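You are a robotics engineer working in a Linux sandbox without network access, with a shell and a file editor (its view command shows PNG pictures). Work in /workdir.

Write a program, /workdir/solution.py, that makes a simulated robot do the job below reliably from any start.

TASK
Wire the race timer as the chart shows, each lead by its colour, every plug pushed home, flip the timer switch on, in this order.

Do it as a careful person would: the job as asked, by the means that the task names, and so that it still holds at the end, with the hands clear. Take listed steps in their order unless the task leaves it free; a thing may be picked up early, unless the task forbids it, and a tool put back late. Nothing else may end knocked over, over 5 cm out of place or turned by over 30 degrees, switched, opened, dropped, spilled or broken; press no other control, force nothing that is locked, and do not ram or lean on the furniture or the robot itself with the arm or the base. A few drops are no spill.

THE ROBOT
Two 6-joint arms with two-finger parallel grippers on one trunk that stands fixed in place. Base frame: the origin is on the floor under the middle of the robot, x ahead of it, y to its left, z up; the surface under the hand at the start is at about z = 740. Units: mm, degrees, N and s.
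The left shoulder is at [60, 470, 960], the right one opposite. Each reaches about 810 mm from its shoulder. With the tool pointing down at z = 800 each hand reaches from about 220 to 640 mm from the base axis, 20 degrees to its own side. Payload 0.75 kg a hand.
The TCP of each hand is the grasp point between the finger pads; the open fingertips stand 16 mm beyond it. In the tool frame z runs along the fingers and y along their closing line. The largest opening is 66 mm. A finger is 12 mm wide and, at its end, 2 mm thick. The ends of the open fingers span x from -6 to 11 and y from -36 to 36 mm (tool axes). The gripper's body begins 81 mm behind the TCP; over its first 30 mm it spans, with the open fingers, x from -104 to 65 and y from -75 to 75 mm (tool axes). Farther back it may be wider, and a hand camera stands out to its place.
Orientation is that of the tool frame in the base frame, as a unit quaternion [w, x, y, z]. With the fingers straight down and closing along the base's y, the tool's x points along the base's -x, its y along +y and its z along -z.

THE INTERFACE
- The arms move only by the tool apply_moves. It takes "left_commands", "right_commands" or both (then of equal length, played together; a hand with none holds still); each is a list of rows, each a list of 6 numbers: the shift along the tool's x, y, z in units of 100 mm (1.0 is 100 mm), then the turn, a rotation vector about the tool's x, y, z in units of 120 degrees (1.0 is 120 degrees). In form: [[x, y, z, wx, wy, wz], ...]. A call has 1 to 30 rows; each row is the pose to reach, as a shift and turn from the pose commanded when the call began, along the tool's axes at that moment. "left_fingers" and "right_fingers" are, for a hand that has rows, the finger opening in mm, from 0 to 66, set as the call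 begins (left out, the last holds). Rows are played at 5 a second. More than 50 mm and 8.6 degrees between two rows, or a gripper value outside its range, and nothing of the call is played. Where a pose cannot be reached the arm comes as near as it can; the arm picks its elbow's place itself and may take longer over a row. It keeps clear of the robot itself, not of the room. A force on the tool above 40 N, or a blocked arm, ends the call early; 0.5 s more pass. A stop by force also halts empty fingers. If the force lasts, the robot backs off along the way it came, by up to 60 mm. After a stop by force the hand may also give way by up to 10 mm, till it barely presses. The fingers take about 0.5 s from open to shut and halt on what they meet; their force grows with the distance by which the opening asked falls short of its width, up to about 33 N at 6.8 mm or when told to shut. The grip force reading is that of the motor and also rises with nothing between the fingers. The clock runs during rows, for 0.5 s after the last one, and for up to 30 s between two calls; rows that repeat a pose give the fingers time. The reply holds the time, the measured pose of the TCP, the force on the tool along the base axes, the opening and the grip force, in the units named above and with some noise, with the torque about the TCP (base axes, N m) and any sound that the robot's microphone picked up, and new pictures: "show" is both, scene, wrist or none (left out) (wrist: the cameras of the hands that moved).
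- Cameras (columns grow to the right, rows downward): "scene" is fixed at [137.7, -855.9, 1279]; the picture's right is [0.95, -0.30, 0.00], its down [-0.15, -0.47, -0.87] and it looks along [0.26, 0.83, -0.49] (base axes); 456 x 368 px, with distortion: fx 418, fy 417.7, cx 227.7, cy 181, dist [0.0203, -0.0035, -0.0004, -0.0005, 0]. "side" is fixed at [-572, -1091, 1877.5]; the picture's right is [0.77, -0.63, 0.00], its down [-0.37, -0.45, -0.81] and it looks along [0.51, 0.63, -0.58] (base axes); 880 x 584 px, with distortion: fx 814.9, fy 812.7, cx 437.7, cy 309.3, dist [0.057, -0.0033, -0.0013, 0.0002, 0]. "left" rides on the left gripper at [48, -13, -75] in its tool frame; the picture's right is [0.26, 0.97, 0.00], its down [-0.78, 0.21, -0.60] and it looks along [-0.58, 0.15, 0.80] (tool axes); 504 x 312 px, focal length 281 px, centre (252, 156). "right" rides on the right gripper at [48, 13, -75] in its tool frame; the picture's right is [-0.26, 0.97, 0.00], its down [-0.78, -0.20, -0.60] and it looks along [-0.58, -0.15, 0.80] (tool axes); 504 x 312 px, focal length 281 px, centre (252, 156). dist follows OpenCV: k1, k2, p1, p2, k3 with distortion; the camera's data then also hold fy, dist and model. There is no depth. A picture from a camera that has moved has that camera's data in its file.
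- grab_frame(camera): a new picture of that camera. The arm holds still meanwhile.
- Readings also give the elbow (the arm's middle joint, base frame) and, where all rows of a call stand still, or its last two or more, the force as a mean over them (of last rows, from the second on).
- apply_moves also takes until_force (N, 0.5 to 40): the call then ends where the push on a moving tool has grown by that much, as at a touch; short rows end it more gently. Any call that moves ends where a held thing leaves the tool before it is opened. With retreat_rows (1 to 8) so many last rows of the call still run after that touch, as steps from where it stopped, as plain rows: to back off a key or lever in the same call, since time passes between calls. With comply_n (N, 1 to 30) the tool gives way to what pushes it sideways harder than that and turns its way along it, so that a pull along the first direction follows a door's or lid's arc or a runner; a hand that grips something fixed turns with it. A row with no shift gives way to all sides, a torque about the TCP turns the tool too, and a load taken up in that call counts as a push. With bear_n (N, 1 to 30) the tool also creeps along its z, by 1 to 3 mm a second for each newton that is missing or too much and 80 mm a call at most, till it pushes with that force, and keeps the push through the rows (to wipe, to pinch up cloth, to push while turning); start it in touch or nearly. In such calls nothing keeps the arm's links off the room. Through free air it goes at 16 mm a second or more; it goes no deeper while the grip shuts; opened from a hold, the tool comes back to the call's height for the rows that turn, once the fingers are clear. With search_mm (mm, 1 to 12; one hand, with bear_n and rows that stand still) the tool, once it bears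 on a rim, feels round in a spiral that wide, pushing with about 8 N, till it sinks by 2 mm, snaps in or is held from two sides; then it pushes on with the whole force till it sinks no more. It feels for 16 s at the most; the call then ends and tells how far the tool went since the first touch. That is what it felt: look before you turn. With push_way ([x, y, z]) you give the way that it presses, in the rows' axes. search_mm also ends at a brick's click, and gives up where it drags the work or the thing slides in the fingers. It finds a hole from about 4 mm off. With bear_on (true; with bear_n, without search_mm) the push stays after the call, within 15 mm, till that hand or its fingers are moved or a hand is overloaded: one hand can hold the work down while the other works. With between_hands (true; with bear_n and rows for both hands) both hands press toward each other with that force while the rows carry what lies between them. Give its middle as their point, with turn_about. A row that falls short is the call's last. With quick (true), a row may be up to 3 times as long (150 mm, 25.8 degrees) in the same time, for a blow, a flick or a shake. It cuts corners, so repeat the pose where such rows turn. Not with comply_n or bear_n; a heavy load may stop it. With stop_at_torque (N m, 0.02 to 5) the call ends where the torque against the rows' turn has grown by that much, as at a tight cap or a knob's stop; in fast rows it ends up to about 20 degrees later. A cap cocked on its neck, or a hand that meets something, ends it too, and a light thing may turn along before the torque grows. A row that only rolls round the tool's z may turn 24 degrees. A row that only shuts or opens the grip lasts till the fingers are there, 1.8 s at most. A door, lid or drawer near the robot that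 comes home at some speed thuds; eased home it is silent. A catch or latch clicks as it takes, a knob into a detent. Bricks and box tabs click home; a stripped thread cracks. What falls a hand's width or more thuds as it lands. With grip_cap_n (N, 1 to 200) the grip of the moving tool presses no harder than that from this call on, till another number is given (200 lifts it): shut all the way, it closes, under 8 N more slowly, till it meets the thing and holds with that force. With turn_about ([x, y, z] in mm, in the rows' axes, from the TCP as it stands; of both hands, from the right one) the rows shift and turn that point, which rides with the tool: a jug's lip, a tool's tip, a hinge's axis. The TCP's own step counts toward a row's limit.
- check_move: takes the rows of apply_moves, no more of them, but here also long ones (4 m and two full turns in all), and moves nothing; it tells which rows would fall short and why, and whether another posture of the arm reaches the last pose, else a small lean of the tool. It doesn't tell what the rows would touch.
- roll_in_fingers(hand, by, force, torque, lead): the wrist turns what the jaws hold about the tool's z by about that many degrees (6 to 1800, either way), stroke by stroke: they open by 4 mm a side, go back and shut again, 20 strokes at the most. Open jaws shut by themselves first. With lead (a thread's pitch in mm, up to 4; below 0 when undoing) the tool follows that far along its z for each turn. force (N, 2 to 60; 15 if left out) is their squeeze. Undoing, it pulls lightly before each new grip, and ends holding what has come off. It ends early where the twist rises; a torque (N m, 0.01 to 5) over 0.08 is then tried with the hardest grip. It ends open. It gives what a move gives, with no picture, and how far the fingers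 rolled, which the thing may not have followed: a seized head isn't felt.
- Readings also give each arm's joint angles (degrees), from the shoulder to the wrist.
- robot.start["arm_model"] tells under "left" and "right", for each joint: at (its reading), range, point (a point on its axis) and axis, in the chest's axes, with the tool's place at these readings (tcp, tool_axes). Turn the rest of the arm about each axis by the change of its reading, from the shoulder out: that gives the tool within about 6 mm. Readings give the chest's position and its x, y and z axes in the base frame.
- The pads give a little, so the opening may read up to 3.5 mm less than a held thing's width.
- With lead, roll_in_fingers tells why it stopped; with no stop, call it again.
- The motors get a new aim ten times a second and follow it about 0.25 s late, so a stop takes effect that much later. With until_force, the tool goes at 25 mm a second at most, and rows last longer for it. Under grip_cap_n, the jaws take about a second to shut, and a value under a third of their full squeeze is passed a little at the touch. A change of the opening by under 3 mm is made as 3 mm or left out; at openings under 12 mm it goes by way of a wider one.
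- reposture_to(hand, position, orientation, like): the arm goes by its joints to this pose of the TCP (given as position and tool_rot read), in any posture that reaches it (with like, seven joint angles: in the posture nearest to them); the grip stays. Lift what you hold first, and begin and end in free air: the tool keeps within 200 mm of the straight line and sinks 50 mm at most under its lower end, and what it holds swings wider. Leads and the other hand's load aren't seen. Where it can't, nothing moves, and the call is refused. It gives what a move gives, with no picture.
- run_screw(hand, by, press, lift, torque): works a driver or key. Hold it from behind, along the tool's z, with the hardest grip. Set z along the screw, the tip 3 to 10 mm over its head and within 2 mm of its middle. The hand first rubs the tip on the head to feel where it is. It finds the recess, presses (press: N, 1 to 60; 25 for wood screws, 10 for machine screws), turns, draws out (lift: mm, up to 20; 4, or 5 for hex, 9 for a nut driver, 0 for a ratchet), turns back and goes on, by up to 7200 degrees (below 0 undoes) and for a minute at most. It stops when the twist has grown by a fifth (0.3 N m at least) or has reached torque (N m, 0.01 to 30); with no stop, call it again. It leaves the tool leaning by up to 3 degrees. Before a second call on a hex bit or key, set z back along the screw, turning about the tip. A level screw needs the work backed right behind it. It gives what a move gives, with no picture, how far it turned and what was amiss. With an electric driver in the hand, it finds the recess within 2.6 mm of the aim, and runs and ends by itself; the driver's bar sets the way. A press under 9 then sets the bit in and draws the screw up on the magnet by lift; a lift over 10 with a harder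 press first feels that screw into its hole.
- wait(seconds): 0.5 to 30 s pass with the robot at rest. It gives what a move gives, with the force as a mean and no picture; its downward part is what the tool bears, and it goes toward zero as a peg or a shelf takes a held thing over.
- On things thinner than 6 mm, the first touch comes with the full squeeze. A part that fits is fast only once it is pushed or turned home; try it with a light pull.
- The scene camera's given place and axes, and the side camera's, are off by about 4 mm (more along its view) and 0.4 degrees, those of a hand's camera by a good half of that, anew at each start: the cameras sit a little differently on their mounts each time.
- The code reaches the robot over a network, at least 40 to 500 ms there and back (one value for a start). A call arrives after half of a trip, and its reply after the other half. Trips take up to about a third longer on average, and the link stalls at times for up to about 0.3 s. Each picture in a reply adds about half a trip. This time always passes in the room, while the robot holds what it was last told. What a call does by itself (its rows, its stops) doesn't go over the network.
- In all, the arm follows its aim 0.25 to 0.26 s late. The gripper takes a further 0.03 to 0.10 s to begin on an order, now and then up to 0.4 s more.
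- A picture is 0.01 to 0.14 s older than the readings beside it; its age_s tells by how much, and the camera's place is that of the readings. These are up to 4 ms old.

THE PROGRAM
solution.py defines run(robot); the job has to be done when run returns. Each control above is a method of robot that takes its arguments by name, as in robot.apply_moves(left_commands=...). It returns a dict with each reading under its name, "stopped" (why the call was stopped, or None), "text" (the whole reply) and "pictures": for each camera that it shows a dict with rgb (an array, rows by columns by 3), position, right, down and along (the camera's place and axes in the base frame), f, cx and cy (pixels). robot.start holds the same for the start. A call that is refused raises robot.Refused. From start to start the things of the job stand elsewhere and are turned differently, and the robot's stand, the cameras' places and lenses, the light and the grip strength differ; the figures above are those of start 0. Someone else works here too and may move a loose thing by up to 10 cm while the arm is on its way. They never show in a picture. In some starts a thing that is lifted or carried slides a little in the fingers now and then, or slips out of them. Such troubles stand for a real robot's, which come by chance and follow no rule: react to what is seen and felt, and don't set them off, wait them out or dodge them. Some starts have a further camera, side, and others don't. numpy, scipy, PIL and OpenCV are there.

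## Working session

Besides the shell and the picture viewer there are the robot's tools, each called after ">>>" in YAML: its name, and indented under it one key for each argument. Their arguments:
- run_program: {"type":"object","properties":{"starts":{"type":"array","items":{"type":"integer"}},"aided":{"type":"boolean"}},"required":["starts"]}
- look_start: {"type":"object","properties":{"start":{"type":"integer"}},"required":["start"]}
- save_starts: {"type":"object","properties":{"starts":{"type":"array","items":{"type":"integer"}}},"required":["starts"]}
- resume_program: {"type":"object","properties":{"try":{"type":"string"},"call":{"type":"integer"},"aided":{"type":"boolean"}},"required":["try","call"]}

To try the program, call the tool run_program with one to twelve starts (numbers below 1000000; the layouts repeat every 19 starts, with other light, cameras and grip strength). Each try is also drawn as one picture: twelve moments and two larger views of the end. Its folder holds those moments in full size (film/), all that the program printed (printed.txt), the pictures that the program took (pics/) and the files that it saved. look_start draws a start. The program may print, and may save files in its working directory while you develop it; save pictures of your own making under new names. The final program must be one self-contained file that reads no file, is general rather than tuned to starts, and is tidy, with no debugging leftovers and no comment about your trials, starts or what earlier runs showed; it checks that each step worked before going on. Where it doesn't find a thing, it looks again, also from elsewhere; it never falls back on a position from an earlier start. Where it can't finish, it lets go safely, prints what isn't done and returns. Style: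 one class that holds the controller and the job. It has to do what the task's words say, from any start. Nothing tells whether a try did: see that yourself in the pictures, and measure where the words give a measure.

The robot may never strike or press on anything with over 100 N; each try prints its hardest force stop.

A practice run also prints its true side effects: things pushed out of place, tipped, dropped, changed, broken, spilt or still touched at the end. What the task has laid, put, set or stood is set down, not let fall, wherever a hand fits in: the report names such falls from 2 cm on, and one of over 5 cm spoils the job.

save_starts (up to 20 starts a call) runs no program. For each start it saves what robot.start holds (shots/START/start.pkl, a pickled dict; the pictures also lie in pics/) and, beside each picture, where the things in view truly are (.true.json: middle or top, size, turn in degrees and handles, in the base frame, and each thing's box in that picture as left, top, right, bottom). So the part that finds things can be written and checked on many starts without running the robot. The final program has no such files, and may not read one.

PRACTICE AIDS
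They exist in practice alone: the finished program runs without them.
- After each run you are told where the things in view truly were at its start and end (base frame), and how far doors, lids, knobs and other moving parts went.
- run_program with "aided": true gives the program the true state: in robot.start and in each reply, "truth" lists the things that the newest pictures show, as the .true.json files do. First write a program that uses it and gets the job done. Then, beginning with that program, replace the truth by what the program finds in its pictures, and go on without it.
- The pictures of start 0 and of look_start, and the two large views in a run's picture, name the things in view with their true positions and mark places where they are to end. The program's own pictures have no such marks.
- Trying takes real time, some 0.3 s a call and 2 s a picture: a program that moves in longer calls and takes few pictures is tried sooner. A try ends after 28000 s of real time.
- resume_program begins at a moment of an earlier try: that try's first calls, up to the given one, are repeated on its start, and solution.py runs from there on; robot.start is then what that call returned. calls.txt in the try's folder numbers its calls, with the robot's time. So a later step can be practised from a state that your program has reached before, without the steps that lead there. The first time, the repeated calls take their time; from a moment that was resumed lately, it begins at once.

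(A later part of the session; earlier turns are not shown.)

```bash
cd /workdir && cat parts/a_geo.py parts/b_see.py
```

```text
"""Wire the race timer as its chart shows, then switch it on.

Everything is planned in the frame of the row of boxes: the origin lies on the table, in the
plane of the sockets; x points into the sockets, y to the robot's left and z up.
Lengths are in mm and angles in degrees. A pose is a 4 x 4 matrix.
"""
import contextlib
import itertools
import math

import cv2
import numpy as np
from scipy import ndimage
from scipy.spatial import KDTree
from scipy.spatial.transform import Rotation

HANDS = ("left", "right")
SIDE = {"left": 1.0, "right": -1.0}
TABLE_HEIGHT = 740.0

# The boxes as (colour, middle y, width), their common height, depth and edge radius.
BOXES = (("yellow", 269.3, 60.0), ("black", 174.9, 70.0), ("white", 0.0, 210.0),
         ("grey", -174.3, 89.8), ("green", -293.3, 89.0))
BOX_FOOT, BOX_HEIGHT, BOX_DEPTH, BOX_RADIUS = 1.1, 69.7, 70.0, 4.0
SOCKET_HEIGHT = 40.0
# Each socket as (y, colour of the lead that the chart draws to it).
SOCKETS = {
    "gate box": (269.4, "yellow"), "battery": (174.9, "black"), "timer power": (80.0, "black"),
    "timer gate": (40.0, "yellow"), "timer lane 1": (0.0, "red"), "timer lane 2": (-40.0, "blue"),
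    "timer screen": (-80.0, "grey"), "screen": (-174.5, "grey"),
    "finish lane 1": (-273.8, "red"), "finish lane 2": (-313.3, "blue"),
}
# The switch's knob: its x, the y at which it is on, and the height at which a fingertip passes the box's top.
SWITCH_X, SWITCH_ON, SWITCH_HEIGHT = 48.0, -62.0, 73.0
# Half width and half height of the hole that takes each lead's plug.
HOLES = {"yellow": (2.0, 2.0), "red": (2.0, 2.0), "blue": (2.0, 2.0),
         "black": (2.9, 2.9), "grey": (7.0, 2.7)}

# Outlines of the two fingers in the left hand's picture, by opening; the right is its mirror.
FINGER_OUTLINES = {
    12: ([(0, 145), (50, 101), (122, 116), (241, 86), (243, 104), (178, 312), (0, 312)],
         [(276, 96), (268, 118), (277, 312), (504, 312), (504, 200), (417, 181)]),
    30: ([(0, 88), (50, 92), (92, 101), (216, 80), (215, 102), (130, 312), (0, 312)],
         [(300, 102), (290, 125), (310, 312), (504, 312), (504, 200), (470, 194)]),
    66: ([(0, 76), (50, 74), (100, 71), (163, 67), (162, 95), (30, 312), (0, 312)],
         [(346, 113), (334, 135), (375, 312), (504, 312), (504, 192), (470, 175)]),
}


# ---------------------------------------------------------------- poses

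def turn(vector):
    """Rotation matrix (or matrices) of a rotation vector in degrees."""
    return Rotation.from_rotvec(vector, degrees=True).as_matrix()


def pose(position=(0, 0, 0), axes=np.eye(3)):
    matrix = np.zeros(np.broadcast_shapes(np.shape(position)[:-1], np.shape(axes)[:-2]) + (4, 4))
    matrix[..., :3, :3], matrix[..., :3, 3], matrix[..., 3, 3] = axes, position, 1
    return matrix


def inverse(matrix):
    return pose(-matrix[:3, :3].T @ matrix[:3, 3], matrix[:3, :3].T)


def place(matrix, points):
    return np.asarray(points, float) @ matrix[:3, :3].T + matrix[:3, 3]


def nudge(matrix, step):
    """Shift a pose by step[:3] and turn it about its own origin by step[3:], in outer axes."""
    return pose(matrix[:3, 3] + step[:3], turn(step[3:6]) @ matrix[:3, :3])


def offset(start, end):
    """The step for which nudge(start, step) is end."""
    rotation = Rotation.from_matrix(end[:3, :3] @ start[:3, :3].T)
    return np.r_[end[:3, 3] - start[:3, 3], rotation.as_rotvec(degrees=True)]


def shifted(matrix, x=0.0, y=0.0, z=0.0):
    return pose(matrix[:3, 3] + (x, y, z), matrix[:3, :3])


def about(axis, angle):
    """Rotation matrix (or matrices) about x, y or z (0, 1 or 2)."""
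    first, second = (axis + 1) % 3, (axis + 2) % 3
    matrix = np.zeros(np.shape(angle) + (3, 3))
    matrix[..., axis, axis] = 1
    matrix[..., first, first] = matrix[..., second, second] = np.cos(np.radians(angle))
    matrix[..., second, first] = np.sin(np.radians(angle))
    matrix[..., first, second] = -matrix[..., second, first]
    return matrix


def heading_pose(position, heading, pitch=0.0, roll=0.0):
    """A pose whose x points along the heading, dipping by the pitch."""
    return pose(position, about(2, heading) @ about(1, pitch) @ about(0, roll))


def tool_pose(position, heading, tilt):
    """The tool with its fingers leaning from straight down toward the heading."""
    return heading_pose(position, heading, 180.0 - tilt)


def heading_of(matrix):
    return np.degrees(np.arctan2(matrix[1, 0], matrix[0, 0]))


def unit(vector):
    return np.asarray(vector, float) / max(np.linalg.norm(vector), 1e-9)


def wrap(angle):
    return (angle + 180.0) % 360.0 - 180.0


def lever(axes, arms):
    """Steps (as columns) of a pose for one degree about each axis, at the given arms from them."""
    return np.vstack([np.radians(np.cross(axes, arms).T), np.transpose(axes)])


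# ---------------------------------------------------------------- the arm and the hand

# The joints here are: swivel, lean of the upper arm, bend of the elbow, and the wrist's roll, bend and roll.
UPPER_ARM, FOREARM, WRIST_TO_TOOL = 305.9, 300.0, 200.0
JOINT_RANGES = np.array([(-120, 120), (-60, 81), (8, 160), (-120, 120), (8, 126), (-175, 175)], float)
# The joints' stiffness in N m a degree, and how many degrees their friction lets them trail.
JOINT_STIFFNESS = np.array([1.18, 4.8, 4.9, 1.0, 2.3, 0.5])
JOINT_LAG = np.array([0.25, 0.5, 0.6, 0.4, 0.4, 0.4])
# The rear and front corner of a fingertip in the tool's x, and its place in the tool's z.
TIP_REAR, TIP_FRONT, TIP_DEPTH = 8.2, -1.5, 16.0
# What the hand must keep clear of, as (low, high): the boxes, the switch, the track and the chart.
OBSTACLES = np.array([((0, -340, -50), (70, 301, 70)), ((40, -72, 0), (56, -38, 84)),
                      ((66, -430, -50), (170, 380, 132)), ((170, -330, -50), (400, 330, 450))], float)
# The robot's own base plate, in the base frame.
BASE_PLATE = np.array([((-400, -700, 600), (186, 700, 834))], float)


def forward(shoulder, angles):
    """The tool's pose in the base frame, and a point on and the axis of each joint."""
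    swivel = about(2, angles[0])
    upper = swivel @ about(1, angles[1])
    fore = upper @ about(1, angles[2])
    rolled = fore @ about(2, angles[3])
    axes = rolled @ about(1, angles[4]) @ about(2, angles[5])
    elbow = shoulder + UPPER_ARM * upper[:, 2]
    wrist = elbow + FOREARM * fore[:, 2]
    return (pose(wrist + WRIST_TO_TOOL * axes[:, 2], axes),
            np.array([shoulder, shoulder, elbow, wrist, wrist, wrist]),
            np.array([swivel[:, 2], upper[:, 1], fore[:, 1], fore[:, 2], rolled[:, 1], axes[:, 2]]))


def backward(shoulder, tool):
    """The joint angles for tool poses in the base frame; out of reach, the arm is stretched toward them."""
    x, y, z = np.moveaxis(tool[..., :3, 3] - WRIST_TO_TOOL * tool[..., :3, 2] - shoulder, -1, 0)
    cosine = (x * x + y * y + z * z - UPPER_ARM ** 2 - FOREARM ** 2) / (2 * UPPER_ARM * FOREARM)
    bend = np.arccos(np.clip(cosine, -1, 1))
    lean = np.arctan2(np.hypot(x, y), z) - np.arctan2(FOREARM * np.sin(bend), UPPER_ARM + FOREARM * np.cos(bend))
    swivel = np.arctan2(y, x)
    wrist = about(1, -np.degrees(lean + bend)) @ about(2, -np.degrees(swivel)) @ tool[..., :3, :3]
    x, y, z = np.moveaxis(wrist[..., 2], -1, 0)
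    return np.degrees(np.stack([swivel, lean, bend, np.arctan2(y, x), np.arctan2(np.hypot(x, y), z),
                                np.arctan2(wrist[..., 2, 1], -wrist[..., 2, 0])], -1))


def joint_room(angles):
    """How far the joints stay from the ends of their ranges; the upper arm's degrees count double."""
    room = np.minimum(angles - JOINT_RANGES[:, 0], JOINT_RANGES[:, 1] - angles)
    return (room * (1, 2, 1, 1, 1, 1)).min(-1)


def joint_loads(tool, points, axes):
    """Rough torque of the arm's own weight on each joint, in N m."""
    middles = np.array([(points[1] + points[2]) / 2, (points[2] + points[4]) / 2, place(tool, (3, 0, -120))])
    weights = np.array([8.0, 8.0, 9.0]) * (np.arange(6)[:, None] <= (1, 2, 5))
    moments = weights @ middles - weights.sum(1, keepdims=True) * points
    return (moments[:, 0] * axes[:, 1] - moments[:, 1] * axes[:, 0]) / 1000.0


def lag_band(shoulder, angles):
    """The least and most that the joints' aims lead them by; the upper arm trails more when it lifts."""
    least = -JOINT_LAG
    least[1] = min(least[1], 0.19 * (3 - joint_loads(*forward(shoulder, angles))[1]))
    return least, JOINT_LAG


def hand_points(opening):
    """Points on the hand's surface, in the tool frame."""
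    sections = ((TIP_DEPTH, TIP_FRONT, TIP_REAR, 2), (0, -4.5, 11, 9), (-25, -9, 16, 14),
                (-50, -14, 20, 18), (-81, -20, 20, 25))
    points = [(x, opening / 2 + thickness, z) for z, *ends, thickness in sections for x in ends]
    points += [(x, y, -81) for x in (-20, 20) for y in (0, 55, 75)]
    points += [(65, 0, -75), (65, 28, -75), (45, 28, -70), (-104, 0, -81), (-104, 35, -81), (-60, 35, -81)]
    return np.vstack([points, np.multiply(points, (1, -1, 1))])


def hand_clearance(blocks, tool, opening):
    """The least distance from the hand to any block, for one or many poses; below zero inside one."""
    points = np.float32(tool[..., :3, :3] @ hand_points(opening).T + tool[..., :3, 3:])
    gaps = (np.maximum(low - points, points - high) for low, high in np.float32(blocks)[..., None])
    return np.min([(np.linalg.norm(np.maximum(gap, 0), axis=-2) + np.minimum(gap.max(-2), 0)).min(-1)
                   for gap in gaps], 0)


# ---------------------------------------------------------------- pictures

def ramp(values, low, high):
    return np.clip((values - low) / (high - low), 0, 1)


def make_view(picture):
    """A picture with its camera's lens and its pose as given, in the base frame."""
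    axes = Rotation.from_matrix(np.transpose([picture["right"], picture["down"], picture["along"]]))
    rgb = np.ascontiguousarray(picture["rgb"])
    return {"pose": pose(picture["position"], axes.as_matrix()), "rgb": rgb,
            "f": np.array([picture["f"], picture.get("fy", picture["f"])]),
            "centre": np.array([picture["cx"], picture["cy"]]) - 0.5, "dist": picture.get("dist"),
            "even": cv2.GaussianBlur(16 * np.sqrt(rgb.astype(np.float32) + 4), (0, 0), 0.7),
            "hidden": np.zeros(rgb.shape[:2], bool)}


def project(view, points, camera=None):
    camera = view["pose"] if camera is None else camera
    local = (np.asarray(points, float) - camera[:3, 3]) @ camera[:3, :3]
    flat = local[..., :2] / np.maximum(local[..., 2:], 1.0)
    if view["dist"] is not None:
        k1, k2, p1, p2 = view["dist"][:4]
        x, y = flat[..., 0], flat[..., 1]
        r = np.minimum(x * x + y * y, 2.0)
        gain = 1 + k1 * r + k2 * r * r
        flat = np.stack([x * gain + 2 * p1 * x * y + p2 * (r + 2 * x * x),
                         y * gain + p1 * (r + 2 * y * y) + 2 * p2 * x * y], -1)
    return flat * view["f"] + view["centre"]


def in_sight(view, pixels, border=3):
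    """Which pixels lie in the picture and are not hidden by the robot's own hand."""
    height, width = view["hidden"].shape
    column, row = np.moveaxis(np.round(np.clip(pixels, -1e4, 1e4)).astype(int), -1, 0)
    inside = (column >= border) & (column < width - border) & (row >= border) & (row < height - border)
    return inside & ~view["hidden"][np.clip(row, 0, height - 1), np.clip(column, 0, width - 1)]


def sample(image, pixels):
    """The image's values at any array of (column, row) places."""
    flat = pixels.reshape(-1, 2).astype(np.float32)
    padded = np.vstack([flat, np.zeros((512 - len(flat) % 512, 2), np.float32)]).reshape(-1, 512, 2)
    values = cv2.remap(image, padded, None, cv2.INTER_LINEAR, borderMode=cv2.BORDER_REPLICATE)
    return values.reshape((-1,) + image.shape[2:])[:len(flat)].reshape(pixels.shape[:-1] + image.shape[2:])


def finger_mask(hand, opening, shape, margin, shift=np.zeros(3)):
    """The pixels that the fingers hide from a camera that sits off its place by shift, in its own axes."""
    mask, shift = np.zeros(shape, np.uint8), shift * (SIDE[hand], 1, 1)
    openings = sorted(FINGER_OUTLINES)
    for finger in (0, 1):
        outlines = np.array([FINGER_OUTLINES[known][finger] for known in openings], float)
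        outline = np.apply_along_axis(lambda values: np.interp(opening, openings, values), 0, outlines)
        depth = np.interp(outline[:, 1:], (100, 312), (95, 50))
        outline += ((outline - (252, 156)) * shift[2] - 281 * shift[:2]) / depth
        cv2.fillPoly(mask, [np.round(outline).astype(np.int32)], 1)
    mask = cv2.dilate(mask, cv2.getStructuringElement(cv2.MORPH_ELLIPSE, (2 * margin + 1,) * 2)) > 0
    return mask if hand == "left" else mask[:, ::-1].copy()


def block_edges(low, high, radius, eye, spacing):
    """Points on the edges of a rounded block that the eye sees, their tangents and weights."""
    points, tangents, weights = [], [], []
    for along in range(3):
        first, second = (along + 1) % 3, (along + 2) % 3
        span = high[along] - low[along] - 2.4 * radius
        count = max(2, int(span / spacing))
        for side_1, side_2 in ((-1, -1), (-1, 1), (1, -1), (1, 1)):
            line = np.zeros((count, 3))
            line[:, along] = low[along] + 1.2 * radius + span * (np.arange(count) + 0.5) / count
            line[:, first] = high[first] - radius if side_1 > 0 else low[first] + radius
            line[:, second] = high[second] - radius if side_2 > 0 else low[second] + radius
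            sight = eye - line[0]
            sees_1, sees_2 = side_1 * sight[first] > radius, side_2 * sight[second] > radius
            if not (sees_1 or sees_2):
                continue
            normal = np.zeros(3)
            if sees_1 and sees_2:
                normal[[first, second]] = side_1, side_2
            else:
                sign = side_1 * side_2 * (1 if sees_1 else -1)
                normal[[first, second]] = -sign * sight[second], sign * sight[first]
            points.append(line + radius * normal / np.linalg.norm(normal))
            tangents.append(np.tile(np.eye(3)[along], (count, 1)))
            weights.append(np.full(count, 0.5 if sees_1 and sees_2 else 1.0))
    return np.vstack(points), np.vstack(tangents), np.concatenate(weights)


def behind_block(points, eye, low, high):
    rays = np.where(np.abs(points - eye) < 1e-9, 1e-9, points - eye)
    one, other = (low - eye) / rays, (high - eye) / rays
    enter, leave = np.minimum(one, other).max(-1), np.maximum(one, other).min(-1)
    return (enter < leave) & (enter < 1) & (leave > 0)


def edge_normals(view, points, tangents, camera=None):
    pixels = project(view, points, camera)
    along = project(view, points + 0.5 * tangents, camera) - pixels
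    along /= np.linalg.norm(along, axis=1, keepdims=True) + 1e-9
    return pixels, np.c_[-along[:, 1], along[:, 0]]


def find_edges(view, pixels, normals, reach):
    """The clearest edge within reach across each pixel: where it is, and its contrast."""
    steps = np.arange(-reach - 1, reach + 1.01, 0.5)
    across = pixels[:, None] + normals[:, None] * steps[:, None]
    along = np.c_[normals[:, 1], -normals[:, 0]][:, None]
    profile = sum(sample(view["even"], across + along * side) for side in (-1.5, 0, 1.5)) / 3
    slope, steps = np.linalg.norm(profile[:, 2:] - profile[:, :-2], axis=2), steps[1:-1]
    merit = np.minimum(slope, 25 + 0.2 * slope) * np.exp(-0.5 * (steps / reach) ** 2)
    merit[:, 1:-1] *= (slope[:, 1:-1] >= slope[:, 2:]) & (slope[:, 1:-1] >= slope[:, :-2])
    merit[:, [0, -1]] = 0
    rows, best = np.arange(len(pixels)), np.clip(merit.argmax(1), 1, len(steps) - 2)
    distance = steps[best] + 0.5 * peak(slope[rows, best - 1], slope[rows, best], slope[rows, best + 1])
    found = pixels + normals * distance[:, None]
    return found, slope[rows, best] * ((merit[rows, best] > 2.5) & in_sight(view, found))


def edge_maps(image, seen, faint, clear, blur):
    """How much each pixel lies on an edge, for normals that are 15 degrees apart from the row's direction on."""
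    right, down = cv2.Sobel(image, -1, 1, 0) / 8, cv2.Sobel(image, -1, 0, 1) / 8
    total, excess, mixed = [part.sum(2) / 2 for part in (right ** 2 + down ** 2, right ** 2 - down ** 2, 2 * right * down)]
    maps = []
    for angle in np.arange(12) * np.pi / 6:
        swing = excess * math.cos(angle) + mixed * math.sin(angle)
        edge = ramp(np.sqrt(abs(total + swing)) - 1.5 * np.sqrt(abs(total - swing)), faint, clear) * np.float32(seen)
        maps.append(cv2.GaussianBlur(cv2.dilate(edge, np.ones((3, 3), np.uint8)), (0, 0), blur))
    return np.array(maps)


def peak(before, top, after):
    """Place of the peak of a parabola through three neighbouring values."""
    return 0.5 * np.clip((before - after) / np.minimum(before - 2 * top + after, -1e-9), -1, 1)


def robust_fit(residuals, weights, scale, values, information):
    """Values that keep weighted residuals small, outliers aside, against a prior centred on zero."""
    for _ in range(4):
        errors = residuals(values)
        jacobian = np.transpose([(residuals(values + change) - errors) / 1e-3
                                 for change in 1e-3 * np.eye(len(values))])
        trust = weights ** 2 / (1 + (errors / scale) ** 2)
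        gained = jacobian.T @ (jacobian * trust[:, None])
        values = values - np.linalg.solve(gained + information,
                                          jacobian.T @ (trust * errors) + information @ values)
    return values, gained, residuals(values)


def fit_mount(view):
    """How far a hand's camera sits from its given place, by the open fingertips; the view is in tool axes."""
    corners = np.array([(11.2, 42.2, 0), (TIP_REAR, 35, 15.7), (TIP_REAR, 33, 15.7),
                        (TIP_FRONT, 33, 15.7), (-4.5, 33, 0)])
    lines = [corners[[first, first + 1]] * (1, side, 1) for side in (-1, 1) for first in (0, 2, 3)]
    points = np.vstack([np.linspace(*line, 12)[2:-2] for line in lines])
    tangents = np.repeat([unit(line[1] - line[0]) for line in lines], 8, axis=0)
    normals = edge_normals(view, points, tangents)[1]
    shifts = np.reshape(np.meshgrid(*[np.arange(-9.0, 9.1)] * 3), (3, -1)).T
    pixels = project(view, points - shifts[:, None])
    grey = cv2.GaussianBlur(view["even"].mean(2), (0, 0), 1.0)
    contrast = np.abs(sample(grey, pixels + 1.5 * normals) - sample(grey, pixels - 1.5 * normals))
    shift = shifts[np.minimum(contrast, 30).mean(1).argmax()]
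    for reach in (4, 2, 2):
        found, contrast = find_edges(view, project(view, points - shift), normals, reach)
        shift = robust_fit(lambda values: ((project(view, points - values) - found) * normals).sum(1),
                           np.minimum(1, contrast / 10), 0.3 * reach, shift, np.eye(3) / 9)[0]
    return shift


# ---------------------------------------------------------------- finding the boxes

def box_bounds():
    return [(np.array([0, y - width / 2, BOX_FOOT]), np.array([BOX_DEPTH, y + width / 2, BOX_HEIGHT]))
            for _, y, width in BOXES]


def socket_place(name):
    return np.array([0.0, SOCKETS[name][0], SOCKET_HEIGHT])


def box_edges(camera, spacing):
    eye, bounds, parts = camera[:3, 3], box_bounds(), []
    for index, (low, high) in enumerate(bounds):
        points, tangents, weights = block_edges(low, high, BOX_RADIUS, eye, spacing)
        seen = (points - eye) @ camera[:3, 2] > 30
        for other in bounds[:index] + bounds[index + 1:]:
            seen &= ~behind_block(points, eye, *other)
        parts.append((points[seen], tangents[seen], (weights * np.where(points[:, 2] < 5, 0.6, 1))[seen]))
    return [np.concatenate(part) for part in zip(*parts)]


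def find_hole(view, camera, name, reach):
    """The pixel of an empty socket within reach (mm) of where the camera pose puts it, or None."""
    middle, colour = socket_place(name), SOCKETS[name][1]
    sight = middle - camera[:3, 3]
    distance = np.linalg.norm(sight)
    half_width, half_height = HOLES[colour]
    if sight[0] < 0.3 * distance or distance > 330 or sight @ camera[:3, 2] < 30:
        return None
    zoom = 4
    columns, rows, slack = int((half_width + 2.5) * zoom), int((half_height + 2.5) * zoom), int(reach * zoom)
    y, z = np.meshgrid(np.arange(-columns - slack, columns + slack + 1) / zoom,
                       np.arange(-rows - slack, rows + slack + 1) / zoom)
    face = sample(view["rgb"].astype(np.float32).mean(2),
                  project(view, middle + np.stack([0 * y, y, z], -1), camera))
    y, z = y[slack:-slack, slack:-slack], z[slack:-slack, slack:-slack]
    outside = (np.maximum(abs(y) - half_width, abs(z) - half_height) if colour == "grey"
               else np.hypot(y, z) - half_width)
    light = (outside > 0) & (outside < 0.8) if name == "battery" else outside > 0
    pattern = cv2.GaussianBlur(light.astype(np.float32), (0, 0), 0.8 * zoom * distance / view["f"][0])
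    match = cv2.matchTemplate(face, pattern, cv2.TM_CCOEFF_NORMED)
    _, likeness, _, (column, row) = cv2.minMaxLoc(match)
    if likeness < 0.7 or not (0 < column < 2 * slack and 0 < row < 2 * slack):
        return None
    middle = middle + np.array([0, column + peak(*match[row, column - 1:column + 2]) - slack,
                                row + peak(*match[row - 1:row + 2, column]) - slack]) / zoom
    corners = [(0, a * half_width, b * half_height) for a in (-1, 1) for b in (-1, 1)]
    return project(view, middle, camera) if in_sight(view, project(view, middle + corners, camera)).all() else None


def face_marks(view):
    """Points on the boxes' plain lower fronts, and for each box a map of where the picture looks like that."""
    colours = colour_maps(view["rgb"])
    soft = cv2.GaussianBlur(view["even"], (0, 0), 1.0)
    busy = np.hypot(cv2.Sobel(soft, -1, 1, 0), cv2.Sobel(soft, -1, 0, 1)).max(2) / 8
    plain = 1 - ramp(cv2.dilate(busy, np.ones((3, 3), np.uint8)), 2, 6)
    colours["white"] = colours["grey"] = 1 - np.max([colours[name] for name in ("black", "yellow", "green")], 0)
    maps = np.array([(2 * plain * colours[colour] - 1) * ~view["hidden"] for colour, _, _ in BOXES])
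    marks = np.array([(0, y + side, z, index) for index, (_, y, width) in enumerate(BOXES)
                      for side in np.arange(12 - width / 2, width / 2 - 10, 12) for z in (12, 21, 30)])
    return marks[:, :3], marks[:, 3].astype(int), maps


def search_boxes(view, spread, count):
    """The likeliest steps of the camera, of up to spread degrees, that lay the boxes on the picture."""
    camera = view["pose"]
    edges = edge_maps(cv2.GaussianBlur(view["even"], (0, 0), 1.0), ~view["hidden"], 0, 12, 1.5)
    points, tangents, _ = box_edges(camera, 10)
    normals = edge_normals(view, points, tangents)[1]
    slants = np.round(np.arctan2(normals[:, 1], normals[:, 0]) / np.pi * 12).astype(int) % 12
    marks, boxes, faces = face_marks(view)
    maps = np.pad(np.vstack([edges, 0.5 * faces]), ((0, 0), (1, 1), (1, 1)))
    points, kinds = np.vstack([points, marks]), np.r_[slants, len(edges) + boxes]
    near = (np.abs(project(view, points) - view["centre"]) < view["centre"] + 50).all(1)
    local = place(inverse(camera), points[near]).astype(np.float32)
    grid = np.arange(-spread, spread + 0.1, 0.7)
    turns = np.reshape(np.meshgrid(grid, grid, np.arange(-4, 5) * spread / 6), (3, -1)).T
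    depths, scores = np.array([0.0, -1.2, 1.2, -2.4, 2.4]) * spread, []
    for depth in depths:
        turned = (local - np.float32([0, 0, depth])) @ turn(turns).astype(np.float32)
        pixels = np.round(turned[..., :2] / turned[..., 2:] * view["f"] + view["centre"]).astype(int) + 1
        scores.append(maps[kinds[near], np.clip(pixels[..., 1], 0, maps.shape[1] - 1),
                           np.clip(pixels[..., 0], 0, maps.shape[2] - 1)].sum(1))
    depths, scores, steps = depths[np.argmax(scores, 0)], np.max(scores, 0), []
    for _ in range(count):
        best = scores.argmax()
        steps.append(np.r_[camera[:3, 2] * depths[best], camera[:3, :3] @ turns[best]])
        scores[np.linalg.norm((turns - turns[best])[:, :2], axis=1) < 2.5] = -np.inf
    return steps


def fit_boxes(view, step, covariance, reaches, empty):
    """Correct the camera's pose by the boxes' edges and empty sockets.

    Gives the step from the view's pose, the information gained, how many edge points fit,
    how many were looked for, and the sockets that were found.
    """
    for reach in reaches:
        camera = nudge(view["pose"], step)
        points, tangents, weights = box_edges(camera, 4)
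        pixels, normals = edge_normals(view, points, tangents, camera)
        seen = in_sight(view, pixels)
        points, pixels, normals, weights = points[seen], pixels[seen], normals[seen], weights[seen]
        found, contrast = find_edges(view, pixels, normals, reach)
        holes = {name: find_hole(view, camera, name, 0.7 * reach + 0.5) for name in empty}
        holes = {name: pixel for name, pixel in holes.items() if pixel is not None}
        places = np.reshape([socket_place(name) for name in holes], (-1, 3))
        spots = np.reshape(list(holes.values()), (-1, 2))

        def residuals(values):
            moved = nudge(view["pose"], values)
            return np.r_[((project(view, points, moved) - found) * normals).sum(1),
                         (project(view, places, moved) - spots).ravel()]

        trust = np.r_[0.5 * weights * np.minimum(1, contrast / 10), np.full(spots.size, 4.0)]
        step, gained, errors = robust_fit(residuals, trust, 0.3 * reach, step, np.linalg.inv(covariance))
    fitting = ((np.abs(errors[:len(points)]) < 1.0) & (contrast > 0)).sum()
    return step, gained, fitting, len(points), list(holes)


def colour_maps(rgb):
    """How much each pixel looks like each colour of the job, from 0 to 1."""
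    level = np.log(cv2.GaussianBlur(rgb.astype(np.float32), (0, 0), 0.6) + 12)
    lit = level.mean(2) > np.median(level.mean(2))
    plain = lit & (np.ptp(level, axis=2) < 0.35)
    level = level - np.median(level[plain if plain.any() else lit], axis=0)
    red, green, blue = np.moveaxis(level, -1, 0)
    neutral = 1 - ramp(np.ptp(level, axis=2), 0.25, 0.45)
    return {"red": ramp(red - np.maximum(green, blue), 0.35, 0.65),
            "blue": ramp(blue - red, 0.35, 0.7) * ramp(blue - green, 0.1, 0.25),
            "green": ramp(green - np.maximum(red, blue), 0.2, 0.45),
            "yellow": ramp(green - blue, 0.45, 0.8) * ramp(red - green, -0.1, 0.05),
            "black": ramp(-level.max(2), 0.6, 0.9) * neutral,
            "white": ramp(level.min(2), -0.3, 0.15) * neutral,
            "grey": neutral * (1 - ramp(-level.max(2), 0.8, 1.1))}


def guess_boxes(views, table):
    """The pose of the boxes' frame in the base frame that fits their colours in the views best."""
    spots = {colour: np.array([(x, y + side * width, z) for side in np.linspace(-0.4, 0.4, 5)
                               for x, z in ((0, 15), (0, 45), (12, BOX_HEIGHT), (55, BOX_HEIGHT))])
             for colour, y, width in BOXES}
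    worth = {"yellow": 1.5, "black": 0.5, "white": 0.7, "grey": 0.3, "green": 2.0}
    maps = [colour_maps(view["rgb"]) for view in views]
    best = np.array([520.0, 0.0, 0.0])
    for spans, counts, blur in (((240, 320, 24), (25, 33, 9), 3.0), ((20, 20, 4), (11, 11, 9), 1.5)):
        guesses = best + np.reshape(np.meshgrid(*map(np.linspace, np.negative(spans), spans, counts)), (3, -1)).T
        axes = turn(guesses[:, 2:] * (0, 0, 1))
        origins = np.c_[guesses[:, :2], np.full(len(guesses), table)]
        scores = np.zeros(len(guesses))
        for colour, points in spots.items():
            points = np.einsum("nij,pj->npi", axes, points) + origins[:, None]
            for view, likeness in zip(views, maps):
                pixels = project(view, points)
                values = sample(cv2.GaussianBlur(likeness[colour], (0, 0), blur), pixels)
                scores += view.get("worth", 1.0) * worth[colour] * (values * in_sight(view, pixels)).mean(1)
        best = guesses[scores.argmax()]
    return heading_pose((best[0], best[1], table), best[2]), scores.max()


def find_knob(view):
    """The y of the switch's red knob, or None."""
    ys = np.arange(SWITCH_ON - 16, SWITCH_ON + 32, 0.5)
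    pixels = project(view, np.c_[np.full(len(ys), SWITCH_X - 5), ys, np.full(len(ys), BOX_HEIGHT + 7)])
    red = sample(colour_maps(view["rgb"])["red"], pixels) > 0.5
    return ys[red].mean() if in_sight(view, pixels).all() and 14 < red.sum() < 40 else None
```

```bash
cd /workdir && cat parts/c_plug.py parts/d_cord.py
```

```text
# ---------------------------------------------------------------- finding the plugs

# A plug's frame lies in the middle of its body, x toward its tip and z up.
BODY_LENGTH, BODY_HEIGHT, BODY_RADIUS, SLEEVE_LENGTH = 26.0, 13.0, 2.0, 10.0
# Width of the body and length of the pin of each lead's plugs.
PLUGS = {"yellow": (13.0, 14.0), "red": (13.0, 14.0), "blue": (13.0, 14.0),
         "black": (13.0, 10.0), "grey": (18.0, 9.0)}
# How far a plug may be from where it is expected: when spotted, under the hand, in the fingers, in a socket.
LYING_SPREADS = np.array([3.0, 3.0, 1.0, 4.0, 4.0, 8.0])
CLOSE_SPREADS = np.array([4.0, 3.5, 0.3, 3.0, 3.0, 4.0])
HELD_SPREADS = np.array([3.5, 0.5, 0.8, 0.5, 2.0, 0.5])
SEATED_SPREADS = np.array([4.0, 0.8, 0.4, 2.0, 2.0, 2.0])
# The part of the table where leads are looked for.
MAP_LOW, MAP_HIGH = np.array([-280, -596]), np.array([100, 596])


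def body_half(colour):
    return np.array([BODY_LENGTH, PLUGS[colour][0], BODY_HEIGHT]) / 2


def tip_of(colour):
    return np.array([BODY_LENGTH / 2 + PLUGS[colour][1], 0, 0])


def lying(plug):
    """The pose of a plug that lies flat on the table."""
    return heading_pose((*plug[:2, 3], BODY_HEIGHT / 2), heading_of(plug))


def hold_pose(tilt, lean=0):
    """The tool in the frame of a plug that it holds, the fingertips level with the plug's underside."""
    tool = tool_pose((0, 0, 0), 0, tilt)
    corner = (0.15 * tilt - 6.7, 0, -BODY_HEIGHT / 2) - place(tool, (TIP_REAR, 0, TIP_DEPTH))
    return heading_pose((0, 0, 10 * abs(math.sin(math.radians(lean)))), 0, 0, lean) @ shifted(tool, *corner)


def plug_at(colour, tip):
    """The pose of a plug that points into the boxes, by the place of its tip."""
    return pose(tip - tip_of(colour))


def home_pose(socket):
    return plug_at(SOCKETS[socket][1], socket_place(socket) + (PLUGS[SOCKETS[socket][1]][1], 0, 0))


def plug_edges(colour, eye):
    """Points on the edges of a plug's body and sleeve that an eye in its frame sees."""
    half = body_half(colour)
    points, tangents, weights = block_edges(-half, half, BODY_RADIUS, eye, 1.0)
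    weights = np.where(weights < 1, 0.3, 1.0)
    side = np.array([0, eye[2], -eye[1]]) / np.hypot(eye[1], eye[2])
    back = np.tile(np.linspace(1.5, SLEEVE_LENGTH - 1, 6), 2)[:, None]
    sleeve = (-half[0] - back) * (1, 0, 0) + side * (3.7 - 0.12 * back) * np.repeat([[1], [-1]], 6, 0)
    seen = ~behind_block(sleeve, eye, -half, half)
    sleeve_reach = np.array([[-half[0] - SLEEVE_LENGTH - 15, -3.9, -3.9], [-half[0] - 0.2, 3.9, 3.9]])
    clear = ~behind_block(points, eye, *sleeve_reach)
    return (np.vstack([points[clear], sleeve[seen]]),
            np.vstack([tangents[clear], np.tile((1.0, 0, 0), (seen.sum(), 1))]),
            np.r_[weights[clear], np.full(seen.sum(), 0.4)])


def search_plug(view, colour, expected, spreads):
    """The shift of a plug, in its own axes, that lays its edges best on the picture's."""
    camera = inverse(expected) @ view["pose"]
    points, tangents, weights = plug_edges(colour, camera[:3, 3])
    weights = weights * np.where(tangents[:, 0] == 1, 1, 2)
    normals = edge_normals(view, points, tangents, camera)[1]
    ranges = [0.8 * np.arange(-int(3 * spread), int(3 * spread) + 1) for spread in spreads]
    shifts = np.reshape(np.meshgrid(*ranges), (3, -1)).T
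    pixels = project(view, points + shifts[:, None], camera)
    soft = cv2.GaussianBlur(view["even"], (0, 0), 0.8)
    contrast = np.linalg.norm(sample(soft, pixels + 1.7 * normals) - sample(soft, pixels - 1.7 * normals), axis=2)
    clearness = np.where(in_sight(view, pixels), ramp(contrast, 2, 30) ** 0.5, 0.3) @ weights / weights.sum()
    return shifts[np.argmax(clearness - 0.008 * ((shifts / spreads) ** 2).sum(1))]


def fit_plug(view, colour, expected, spreads, shift=(0, 0, 0)):
    """A plug's pose by its edges, and the share of its outline that fits.

    A glossy side mirrors the table, so that the body looks narrower than it is: its width is fitted too.
    """
    def marks(values, points):
        swell = np.outer(np.clip(points[:, 1] / 5, -1, 1) * (abs(points[:, 0]) < BODY_LENGTH / 2 - 1), (0, values[6], 0))
        return place(expected @ nudge(np.eye(4), values), points + swell)

    step = np.r_[shift, np.zeros(4)]
    for reach in (4, 3, 2, 2):
        plug = expected @ nudge(np.eye(4), step)
        points, tangents, weights = plug_edges(colour, place(inverse(plug), view["pose"][:3, 3]))
        pixels, normals = edge_normals(view, marks(step, points), tangents @ plug[:3, :3].T)
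        seen = in_sight(view, pixels)
        points, pixels, normals, weights = points[seen], pixels[seen], normals[seen], weights[seen]
        found, contrast = find_edges(view, pixels, normals, reach)
        step, _, errors = robust_fit(lambda values: ((project(view, marks(values, points)) - found) * normals).sum(1),
                                     0.6 * weights * np.minimum(1, contrast / 8), 0.3 * reach,
                                     step, np.diag(np.r_[spreads, 0.4] ** -2))
    outline = weights == 1
    fitting = ((np.abs(errors) < 1.0) & (contrast > 0))[outline].sum() / max(20, outline.sum())
    return expected @ nudge(np.eye(4), step), fitting


def measure_plug(view, colour, expected, spreads):
    """Search for a plug near where it is expected, then fit it."""
    return fit_plug(view, colour, expected, spreads, search_plug(view, colour, expected, spreads[:3]))


def table_map(view, blocks):
    """The table in a view, in cells of 1 mm; blocks hide what is behind them.

    Gives the place of the first cell, which cells are seen, how much each looks like each lead,
    and the edges at the height of a plug's middle and top. Gives None if no table is seen.
    """
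    cells = np.stack(np.meshgrid(*map(np.arange, MAP_LOW, MAP_HIGH, (4, 4)), [0.0], indexing="ij"), -1)[:, :, 0]
    cells, eye = cells + (1.5, 1.5, BODY_HEIGHT / 2), view["pose"][:3, 3]
    seen = in_sight(view, project(view, cells)) & ((cells - eye) @ view["pose"][:3, 2] > 20)
    seen &= np.linalg.norm(cells - eye, axis=2) < min(2 * eye[2], 450)
    for low, high in blocks:
        seen[seen] = ~behind_block(cells[seen], eye, low - 3, high + 3)
    if seen.sum() < 50:
        return None
    window = ndimage.find_objects(np.uint8(seen))[0]
    cells, seen = cells[window], seen[window]

    def grow(image, how=cv2.INTER_LINEAR):
        return cv2.resize(np.float32(image), None, fx=4, fy=4, interpolation=how)

    picture = cv2.GaussianBlur(np.log(view["rgb"] + np.float32(12)), (0, 0), 130 / eye[2])
    levels = [cv2.remap(picture, grow(project(view, cells + (0, 0, rise))), None, cv2.INTER_LINEAR)
              for rise in (0, BODY_HEIGHT / 2 - 0.6)]
    small, bare = cv2.resize(levels[0], None, fx=0.25, fy=0.25, interpolation=cv2.INTER_AREA), seen
    for spread in (10, 6, 4, 3):
        weight = np.float32(bare + 1e-4 * seen)
        table = cv2.GaussianBlur(small * weight[..., None], (0, 0), spread)
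        table /= cv2.GaussianBlur(weight, (0, 0), spread)[..., None] + 1e-9
        bare = seen & ((small - table).min(2) > -0.06)
    red, green, blue = cv2.split(levels[0] - grow(table))
    dark = -(red + green + blue) / 3
    neutral = ramp(np.maximum(abs(blue - red), abs(red - green)), 0.3, 0.2)
    likeness = {"red": ramp(red - np.maximum(green, blue), 0.2, 0.5),
                "blue": ramp(blue - red, 0.3, 0.55),
                "yellow": ramp(green - blue, 0.25, 0.55) * ramp(red - green, -0.15, -0.05),
                "black": ramp(dark, 0.45, 0.8) * neutral,
                "grey": ramp(dark + 3 * (blue - red), 0.1, 0.3) * ramp(dark, 1.1, 0.85) * neutral}
    vivid = np.max([likeness["red"], likeness["blue"], likeness["yellow"], ramp(dark, 0.9, 1.1)], 0)
    rimmed = cv2.morphologyEx(likeness["black"], cv2.MORPH_CLOSE, cv2.getStructuringElement(cv2.MORPH_ELLIPSE, (13, 13)))
    likeness["black"] = rimmed * ramp(dark, 0.05, 0.2)
    likeness["grey"] *= 1 - cv2.dilate(vivid, np.ones((5, 5), np.uint8))
    seen = grow(seen, cv2.INTER_NEAREST)
    return {"corner": cells[0, 0, :2] - 1.5, "seen": seen,
            "likeness": {colour: values * seen for colour, values in likeness.items()},
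            "edges": np.vstack([edge_maps(level - cv2.GaussianBlur(level, (0, 0), 4), seen, 0.008, 0.04, 0.8)
                                for level in levels])}


def plug_pattern(colour):
    """Marks of a plug seen from above, as rows of x, y, weight, and the map that shows the mark.

    Maps 0 and 12 show edges along the plug at the height of its middle and top, 18 those across it, 24 its colour.
    """
    length, width = body_half(colour)[:2] - 0.6
    groups = ((0.30, 12, np.linspace(-10, 10, 6), (-width, width)),
              (0.20, 18, (-length, length), np.linspace(2.5 - width, width - 2.5, 4)),
              (0.12, 0, (-16, -19, -22), (-3.2, 3.2)), (0.12, 0, (-26, -29, -32, -35), (-2.2, 2.2)),
              (0.13, 24, (-9, -3, 3, 9), (2 - width, width - 2)), (0.13, 24, (-17, -21, -25, -29, -33), (0,)),
              (-0.12, 24, (30, 34, 38), (0,)), (-0.12, 24, (-30, -24, 19), (-11, 11)))
    return np.array([(x, y, weight / len(xs) / len(ys), kind) for weight, kind, xs, ys in groups for x in xs for y in ys])


def spot_plugs(table, colour, count):
    """The poses on the table's map that look most like a plug, each with its score."""
    likeness = table["likeness"][colour]
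    cells = 2 * np.argwhere(cv2.blur(likeness, (13, 13))[::2, ::2] > 0.45)
    maps = np.pad(np.vstack([table["edges"], likeness[None]]), ((0, 0), (40, 40), (40, 40)))
    pattern, headings, scores = plug_pattern(colour), np.arange(0, 360, 7.5), []
    for heading in headings:
        rows, columns = 40 + np.round(about(2, heading)[:2, :2] @ pattern[:, :2].T).astype(int)
        kinds = pattern[:, 3].astype(int)
        kinds = np.where(kinds < 24, kinds // 12 * 12 + (kinds - round(heading / 15)) % 12, 24)
        scores.append(maps[kinds, cells[:, :1] + rows, cells[:, 1:] + columns] @ pattern[:, 2])
    headings, scores, spots = headings[np.argmax(scores, 0)], np.max(scores, 0, initial=0), []
    while len(spots) < count and scores.max(initial=0) > 0.6:
        best = scores.argmax()
        spots.append((heading_pose(np.r_[table["corner"] + cells[best], BODY_HEIGHT / 2], headings[best]), scores[best]))
        scores[np.linalg.norm(cells - cells[best], axis=1) < 20] = 0
    return spots


def find_plugs(view, table):
    """The loose plugs in a view, the clearest first, each with its colour, pose and the crowding round it."""
    found, kept = [], []
    for colour in PLUGS:
        for plug, score in spot_plugs(table, colour, 4):
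            plug, fitting = fit_plug(view, colour, plug, LYING_SPREADS)
            found.append({"colour": colour, "pose": plug,
                          "quality": (2 * score + fitting) / 3 - 0.15 * (not wholly_seen(table, plug))})
    for plug in sorted(found, key=lambda plug: -plug["quality"]):
        if plug["quality"] > 0.6 and not any(same_plug(plug, other) for other in kept):
            unclear = (plug["colour"], "grey", "black" if plug["colour"] == "grey" else None)
            others = np.max([values for colour, values in table["likeness"].items() if colour not in unclear], 0)
            reach = PLUGS[plug["colour"]][0] / 2 + 8
            plug["crowding"] = on_map(table, others, plug["pose"], np.arange(-14, 9), np.arange(-reach, reach)).sum() / 40
            kept.append(plug)
    return kept


def on_map(table, image, plug, xs, ys):
    """A map's values on a grid that is given in a plug's frame; zero off the map."""
    grid = place(plug, np.reshape(np.meshgrid(xs, ys, [0]), (3, -1)).T)[:, :2] - table["corner"]
    return ndimage.map_coordinates(image, grid.T, order=0)


def wholly_seen(table, plug):
    return on_map(table, table["seen"], plug, (-28, 0, 22), (-6, 6)).all()


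def same_plug(one, other):
    gap = np.linalg.norm((one["pose"] - other["pose"])[:2, 3])
    return gap < (32 if one["colour"] == other["colour"] else 13)


def unmoved(one, other):
    return np.linalg.norm((one - other)[:2, 3]) < 10 and abs(wrap(heading_of(one) - heading_of(other))) < 20


# ---------------------------------------------------------------- how the cords lie

# A spot is a plug's x, y and heading. A cord is a row of points from one plug's middle to the other's.
LINKS = 14
# How far apart the plugs of a straight lead are, how far its loop reaches once it is plugged in,
# and how far out that loop hangs high enough to catch a plug that is carried past.
LENGTHS = {"yellow": 399.0, "red": 428.0, "blue": 428.0, "black": 273.0, "grey": 273.0}
LOOP_REACH = {"yellow": 165.0, "red": 165.0, "blue": 165.0, "black": 138.0, "grey": 138.0}
LOOP_ALOFT = {"yellow": 115.0, "red": 115.0, "blue": 115.0, "black": 170.0, "grey": 170.0}
# The length over which a cord's stiffness matches its friction, and a plug's friction as a length of cord.
BENDING_LENGTH, PLUG_FRICTION = 105.0, 130.0
TABLE_EDGE, TABLE_END = -276.0, 600.0


def toward(heading):
    return np.stack([np.cos(np.radians(heading)), np.sin(np.radians(heading))], -1)


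def bearing(vectors):
    return np.degrees(np.arctan2(vectors[..., 1], vectors[..., 0]))


def spot_of(plug):
    return np.r_[plug[:2, 3], heading_of(plug)]


def spot_pose(spots, height=BODY_HEIGHT / 2):
    return heading_pose(np.multiply(spots, (1, 1, 0)) + (0, 0, height), np.asarray(spots)[..., 2])


def end_spots(cords):
    """The spots of the plugs at the start and at the end of cords."""
    ends = cords[..., [0, -1], :]
    return np.concatenate([ends, bearing(ends - cords[..., [1, -2], :])[..., None]], -1)


def resample(path, count):
    """So many evenly spaced points along a path."""
    arc = np.r_[0, np.cumsum(np.linalg.norm(np.diff(path, axis=0), axis=1) + 1e-6)]
    return np.transpose([np.interp(np.linspace(0, arc[-1], count), arc, values) for values in path.T])


def lay_cord(one, other, length):
    """The smooth curve of about the cord's length that joins the rear ends of plugs at two spots."""
    share, handles = np.linspace(0, 1, 43)[:, None], np.linspace(0.2, 2.5, 47)[:, None, None] * length
    curves = ((1 - share) ** 2 * ((1 + 2 * share) * one[:2] - share * handles * toward(one[2]))
              + share ** 2 * ((3 - 2 * share) * other[:2] - (1 - share) * handles * toward(other[2])))
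    lengths = np.linalg.norm(np.diff(curves, axis=1), axis=2).sum(1)
    return resample(curves[np.argmin(abs(lengths - length) + 0.007 * abs(handles.ravel() - length))], LINKS + 1)


def drag(cord, paths, anchored):
    """The shapes that a cord takes while its first plug goes along each of many paths of spots.

    The cord is a springy chain that the table's friction holds back; its far plug may be anchored in a socket.
    """
    paths = np.array([resample(path, 24) for path in paths])
    link = np.linalg.norm(np.diff(cord, axis=0), axis=1).mean()
    friction = np.ones(LINKS + 1)
    friction[-2:] += np.array([300, 300] if anchored else [0.2, 0.8]) * PLUG_FRICTION / link
    bends = np.diff(np.eye(LINKS), axis=0)
    springs = (BENDING_LENGTH / link) ** 3 * bends.T @ bends
    farther = np.maximum.outer(np.arange(1, LINKS), np.arange(1, LINKS))
    angles = np.unwrap(np.radians(np.r_[paths[0, 0, 2] + 180, bearing(np.diff(cord[1:], axis=0))]))
    angles = np.tile(angles, (len(paths), 1))

    def shape(held):
        return np.cumsum(np.concatenate([held[:, None, :2], link * toward(np.degrees(angles))], 1), 1)

    def beyond(values):
        return np.cumsum(values[:, :0:-1], 1)[:, ::-1]

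    shapes = [shape(paths[:, 0])]
    for held in np.swapaxes(paths, 0, 1)[1:]:
        angles[:, 0] = np.radians(held[:, 2] + 180)
        for least_slip in (0.3, 0.1, 0.03):
            slips = (shape(held) - shapes[-1]) / link
            weights = friction / np.maximum(np.linalg.norm(slips, axis=2), least_slip)
            pulls = beyond(weights * (slips @ (1, 1j))) * np.exp(-1j * angles)
            hessian = (beyond(weights)[:, farther] * np.cos(angles[:, 1:, None] - angles[:, None, 1:])
                       + springs[1:, 1:] + abs(pulls.real[:, 1:, None]) * np.eye(LINKS - 1))
            torques = pulls.imag + angles @ springs
            angles[:, 1:] -= np.clip(np.linalg.solve(hessian, torques[:, 1:, None])[..., 0], -0.3, 0.3)
        shapes.append(shape(held))
    return np.swapaxes(shapes, 0, 1)


def winding(cords):
    """Through how many degrees cords bend in all."""
    return abs(wrap(np.diff(bearing(np.diff(cords, axis=-2))))).sum(-1)


def distance_from(cord, points):
    return KDTree(resample(cord, 60)).query(points)[0]


def loop_span(colour):
    return sorted(y for y, wanted in SOCKETS.values() if wanted == colour)


def loop_depth(colour, points):
    """How deep points lie within the loop that a lead makes once it is plugged in; below zero outside it."""
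    low, high = loop_span(colour)
    radius = min((high - low) / 2, 120)
    beyond = radius + np.stack([-points[..., 0] - LOOP_REACH[colour],
                                np.maximum(low - points[..., 1], points[..., 1] - high)], -1)
    return radius - np.linalg.norm(np.maximum(beyond, 0), axis=-1) - np.minimum(beyond.max(-1), 0)


def intrusion(colour, cords, others):
    """How far each point of a lead's cords, with room for the fingers round its plugs, lies in other leads' loops.

    A point beyond a loop has yet to be drawn past it, so that counts as well.
    """
    depths = [np.full(cords.shape[:-1], -99.0)]
    for other in others:
        beyond = loop_span(colour)[0] > loop_span(other)[1]
        depths.append(loop_depth(other, np.maximum(cords, (-np.inf, np.mean(loop_span(other)))) if beyond else cords))
    return np.max(depths, 0) + np.r_[32, np.zeros(LINKS - 1), 32]


def edge_room(points):
    return np.minimum(points[..., 0] - TABLE_EDGE, TABLE_END - abs(points[..., 1]))


def excess(values, allowed, scale):
    """A cost that is zero up to what is allowed, and one at a scale beyond that."""
    return np.maximum(0, (values - allowed) / scale) ** 2


def way_out(spot):
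    """Where a plug is once it is drawn back from the boxes."""
    return np.r_[min(spot[0], -85), spot[1:]]


def shifting_paths(start, far):
    """Paths of spots that take a plug to anywhere on the table, heading away from its lead's far end."""
    paths, out = [], way_out(start)
    for x, y, swing in itertools.product((-225, -205, -175, -145, -115, -85, -55), range(-560, 561, 40), (-25, 0, 25)):
        goal = np.array([x, y, wrap(bearing(np.subtract((x, y), far)) + swing)])
        between = out + (goal - out) / 3
        paths.append([start, out, between, goal])
        if abs(x - out[0]) > 40 and abs(y - out[1]) > 150:
            paths.append([start, out, np.r_[x, between[1:]], goal])
    return np.array(paths)


def plugging_paths(start, far, socket):
    """Paths of spots that take a plug into a socket: straight, or by a curve that draws the lead along."""
    home, out = spot_of(home_pose(socket)), way_out(start)
    before, side = home * (0, 1, 0) - (92, 0, 0), np.sign(home[1] - far[1])
    paths = [[start, out, out + (before - out) / 3, (out + before) / 2, before, home]]
    for x, past, heading in itertools.product((-115, -145, -175, -205), range(-80, 201, 40), (25, 50, 75)):
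        turning = np.array([x, home[1] + side * past, side * heading])
        paths.append([start, out, np.r_[x, (out + (turning - out) / 3)[1:]], turning, before, home])
    return np.array(paths)
```

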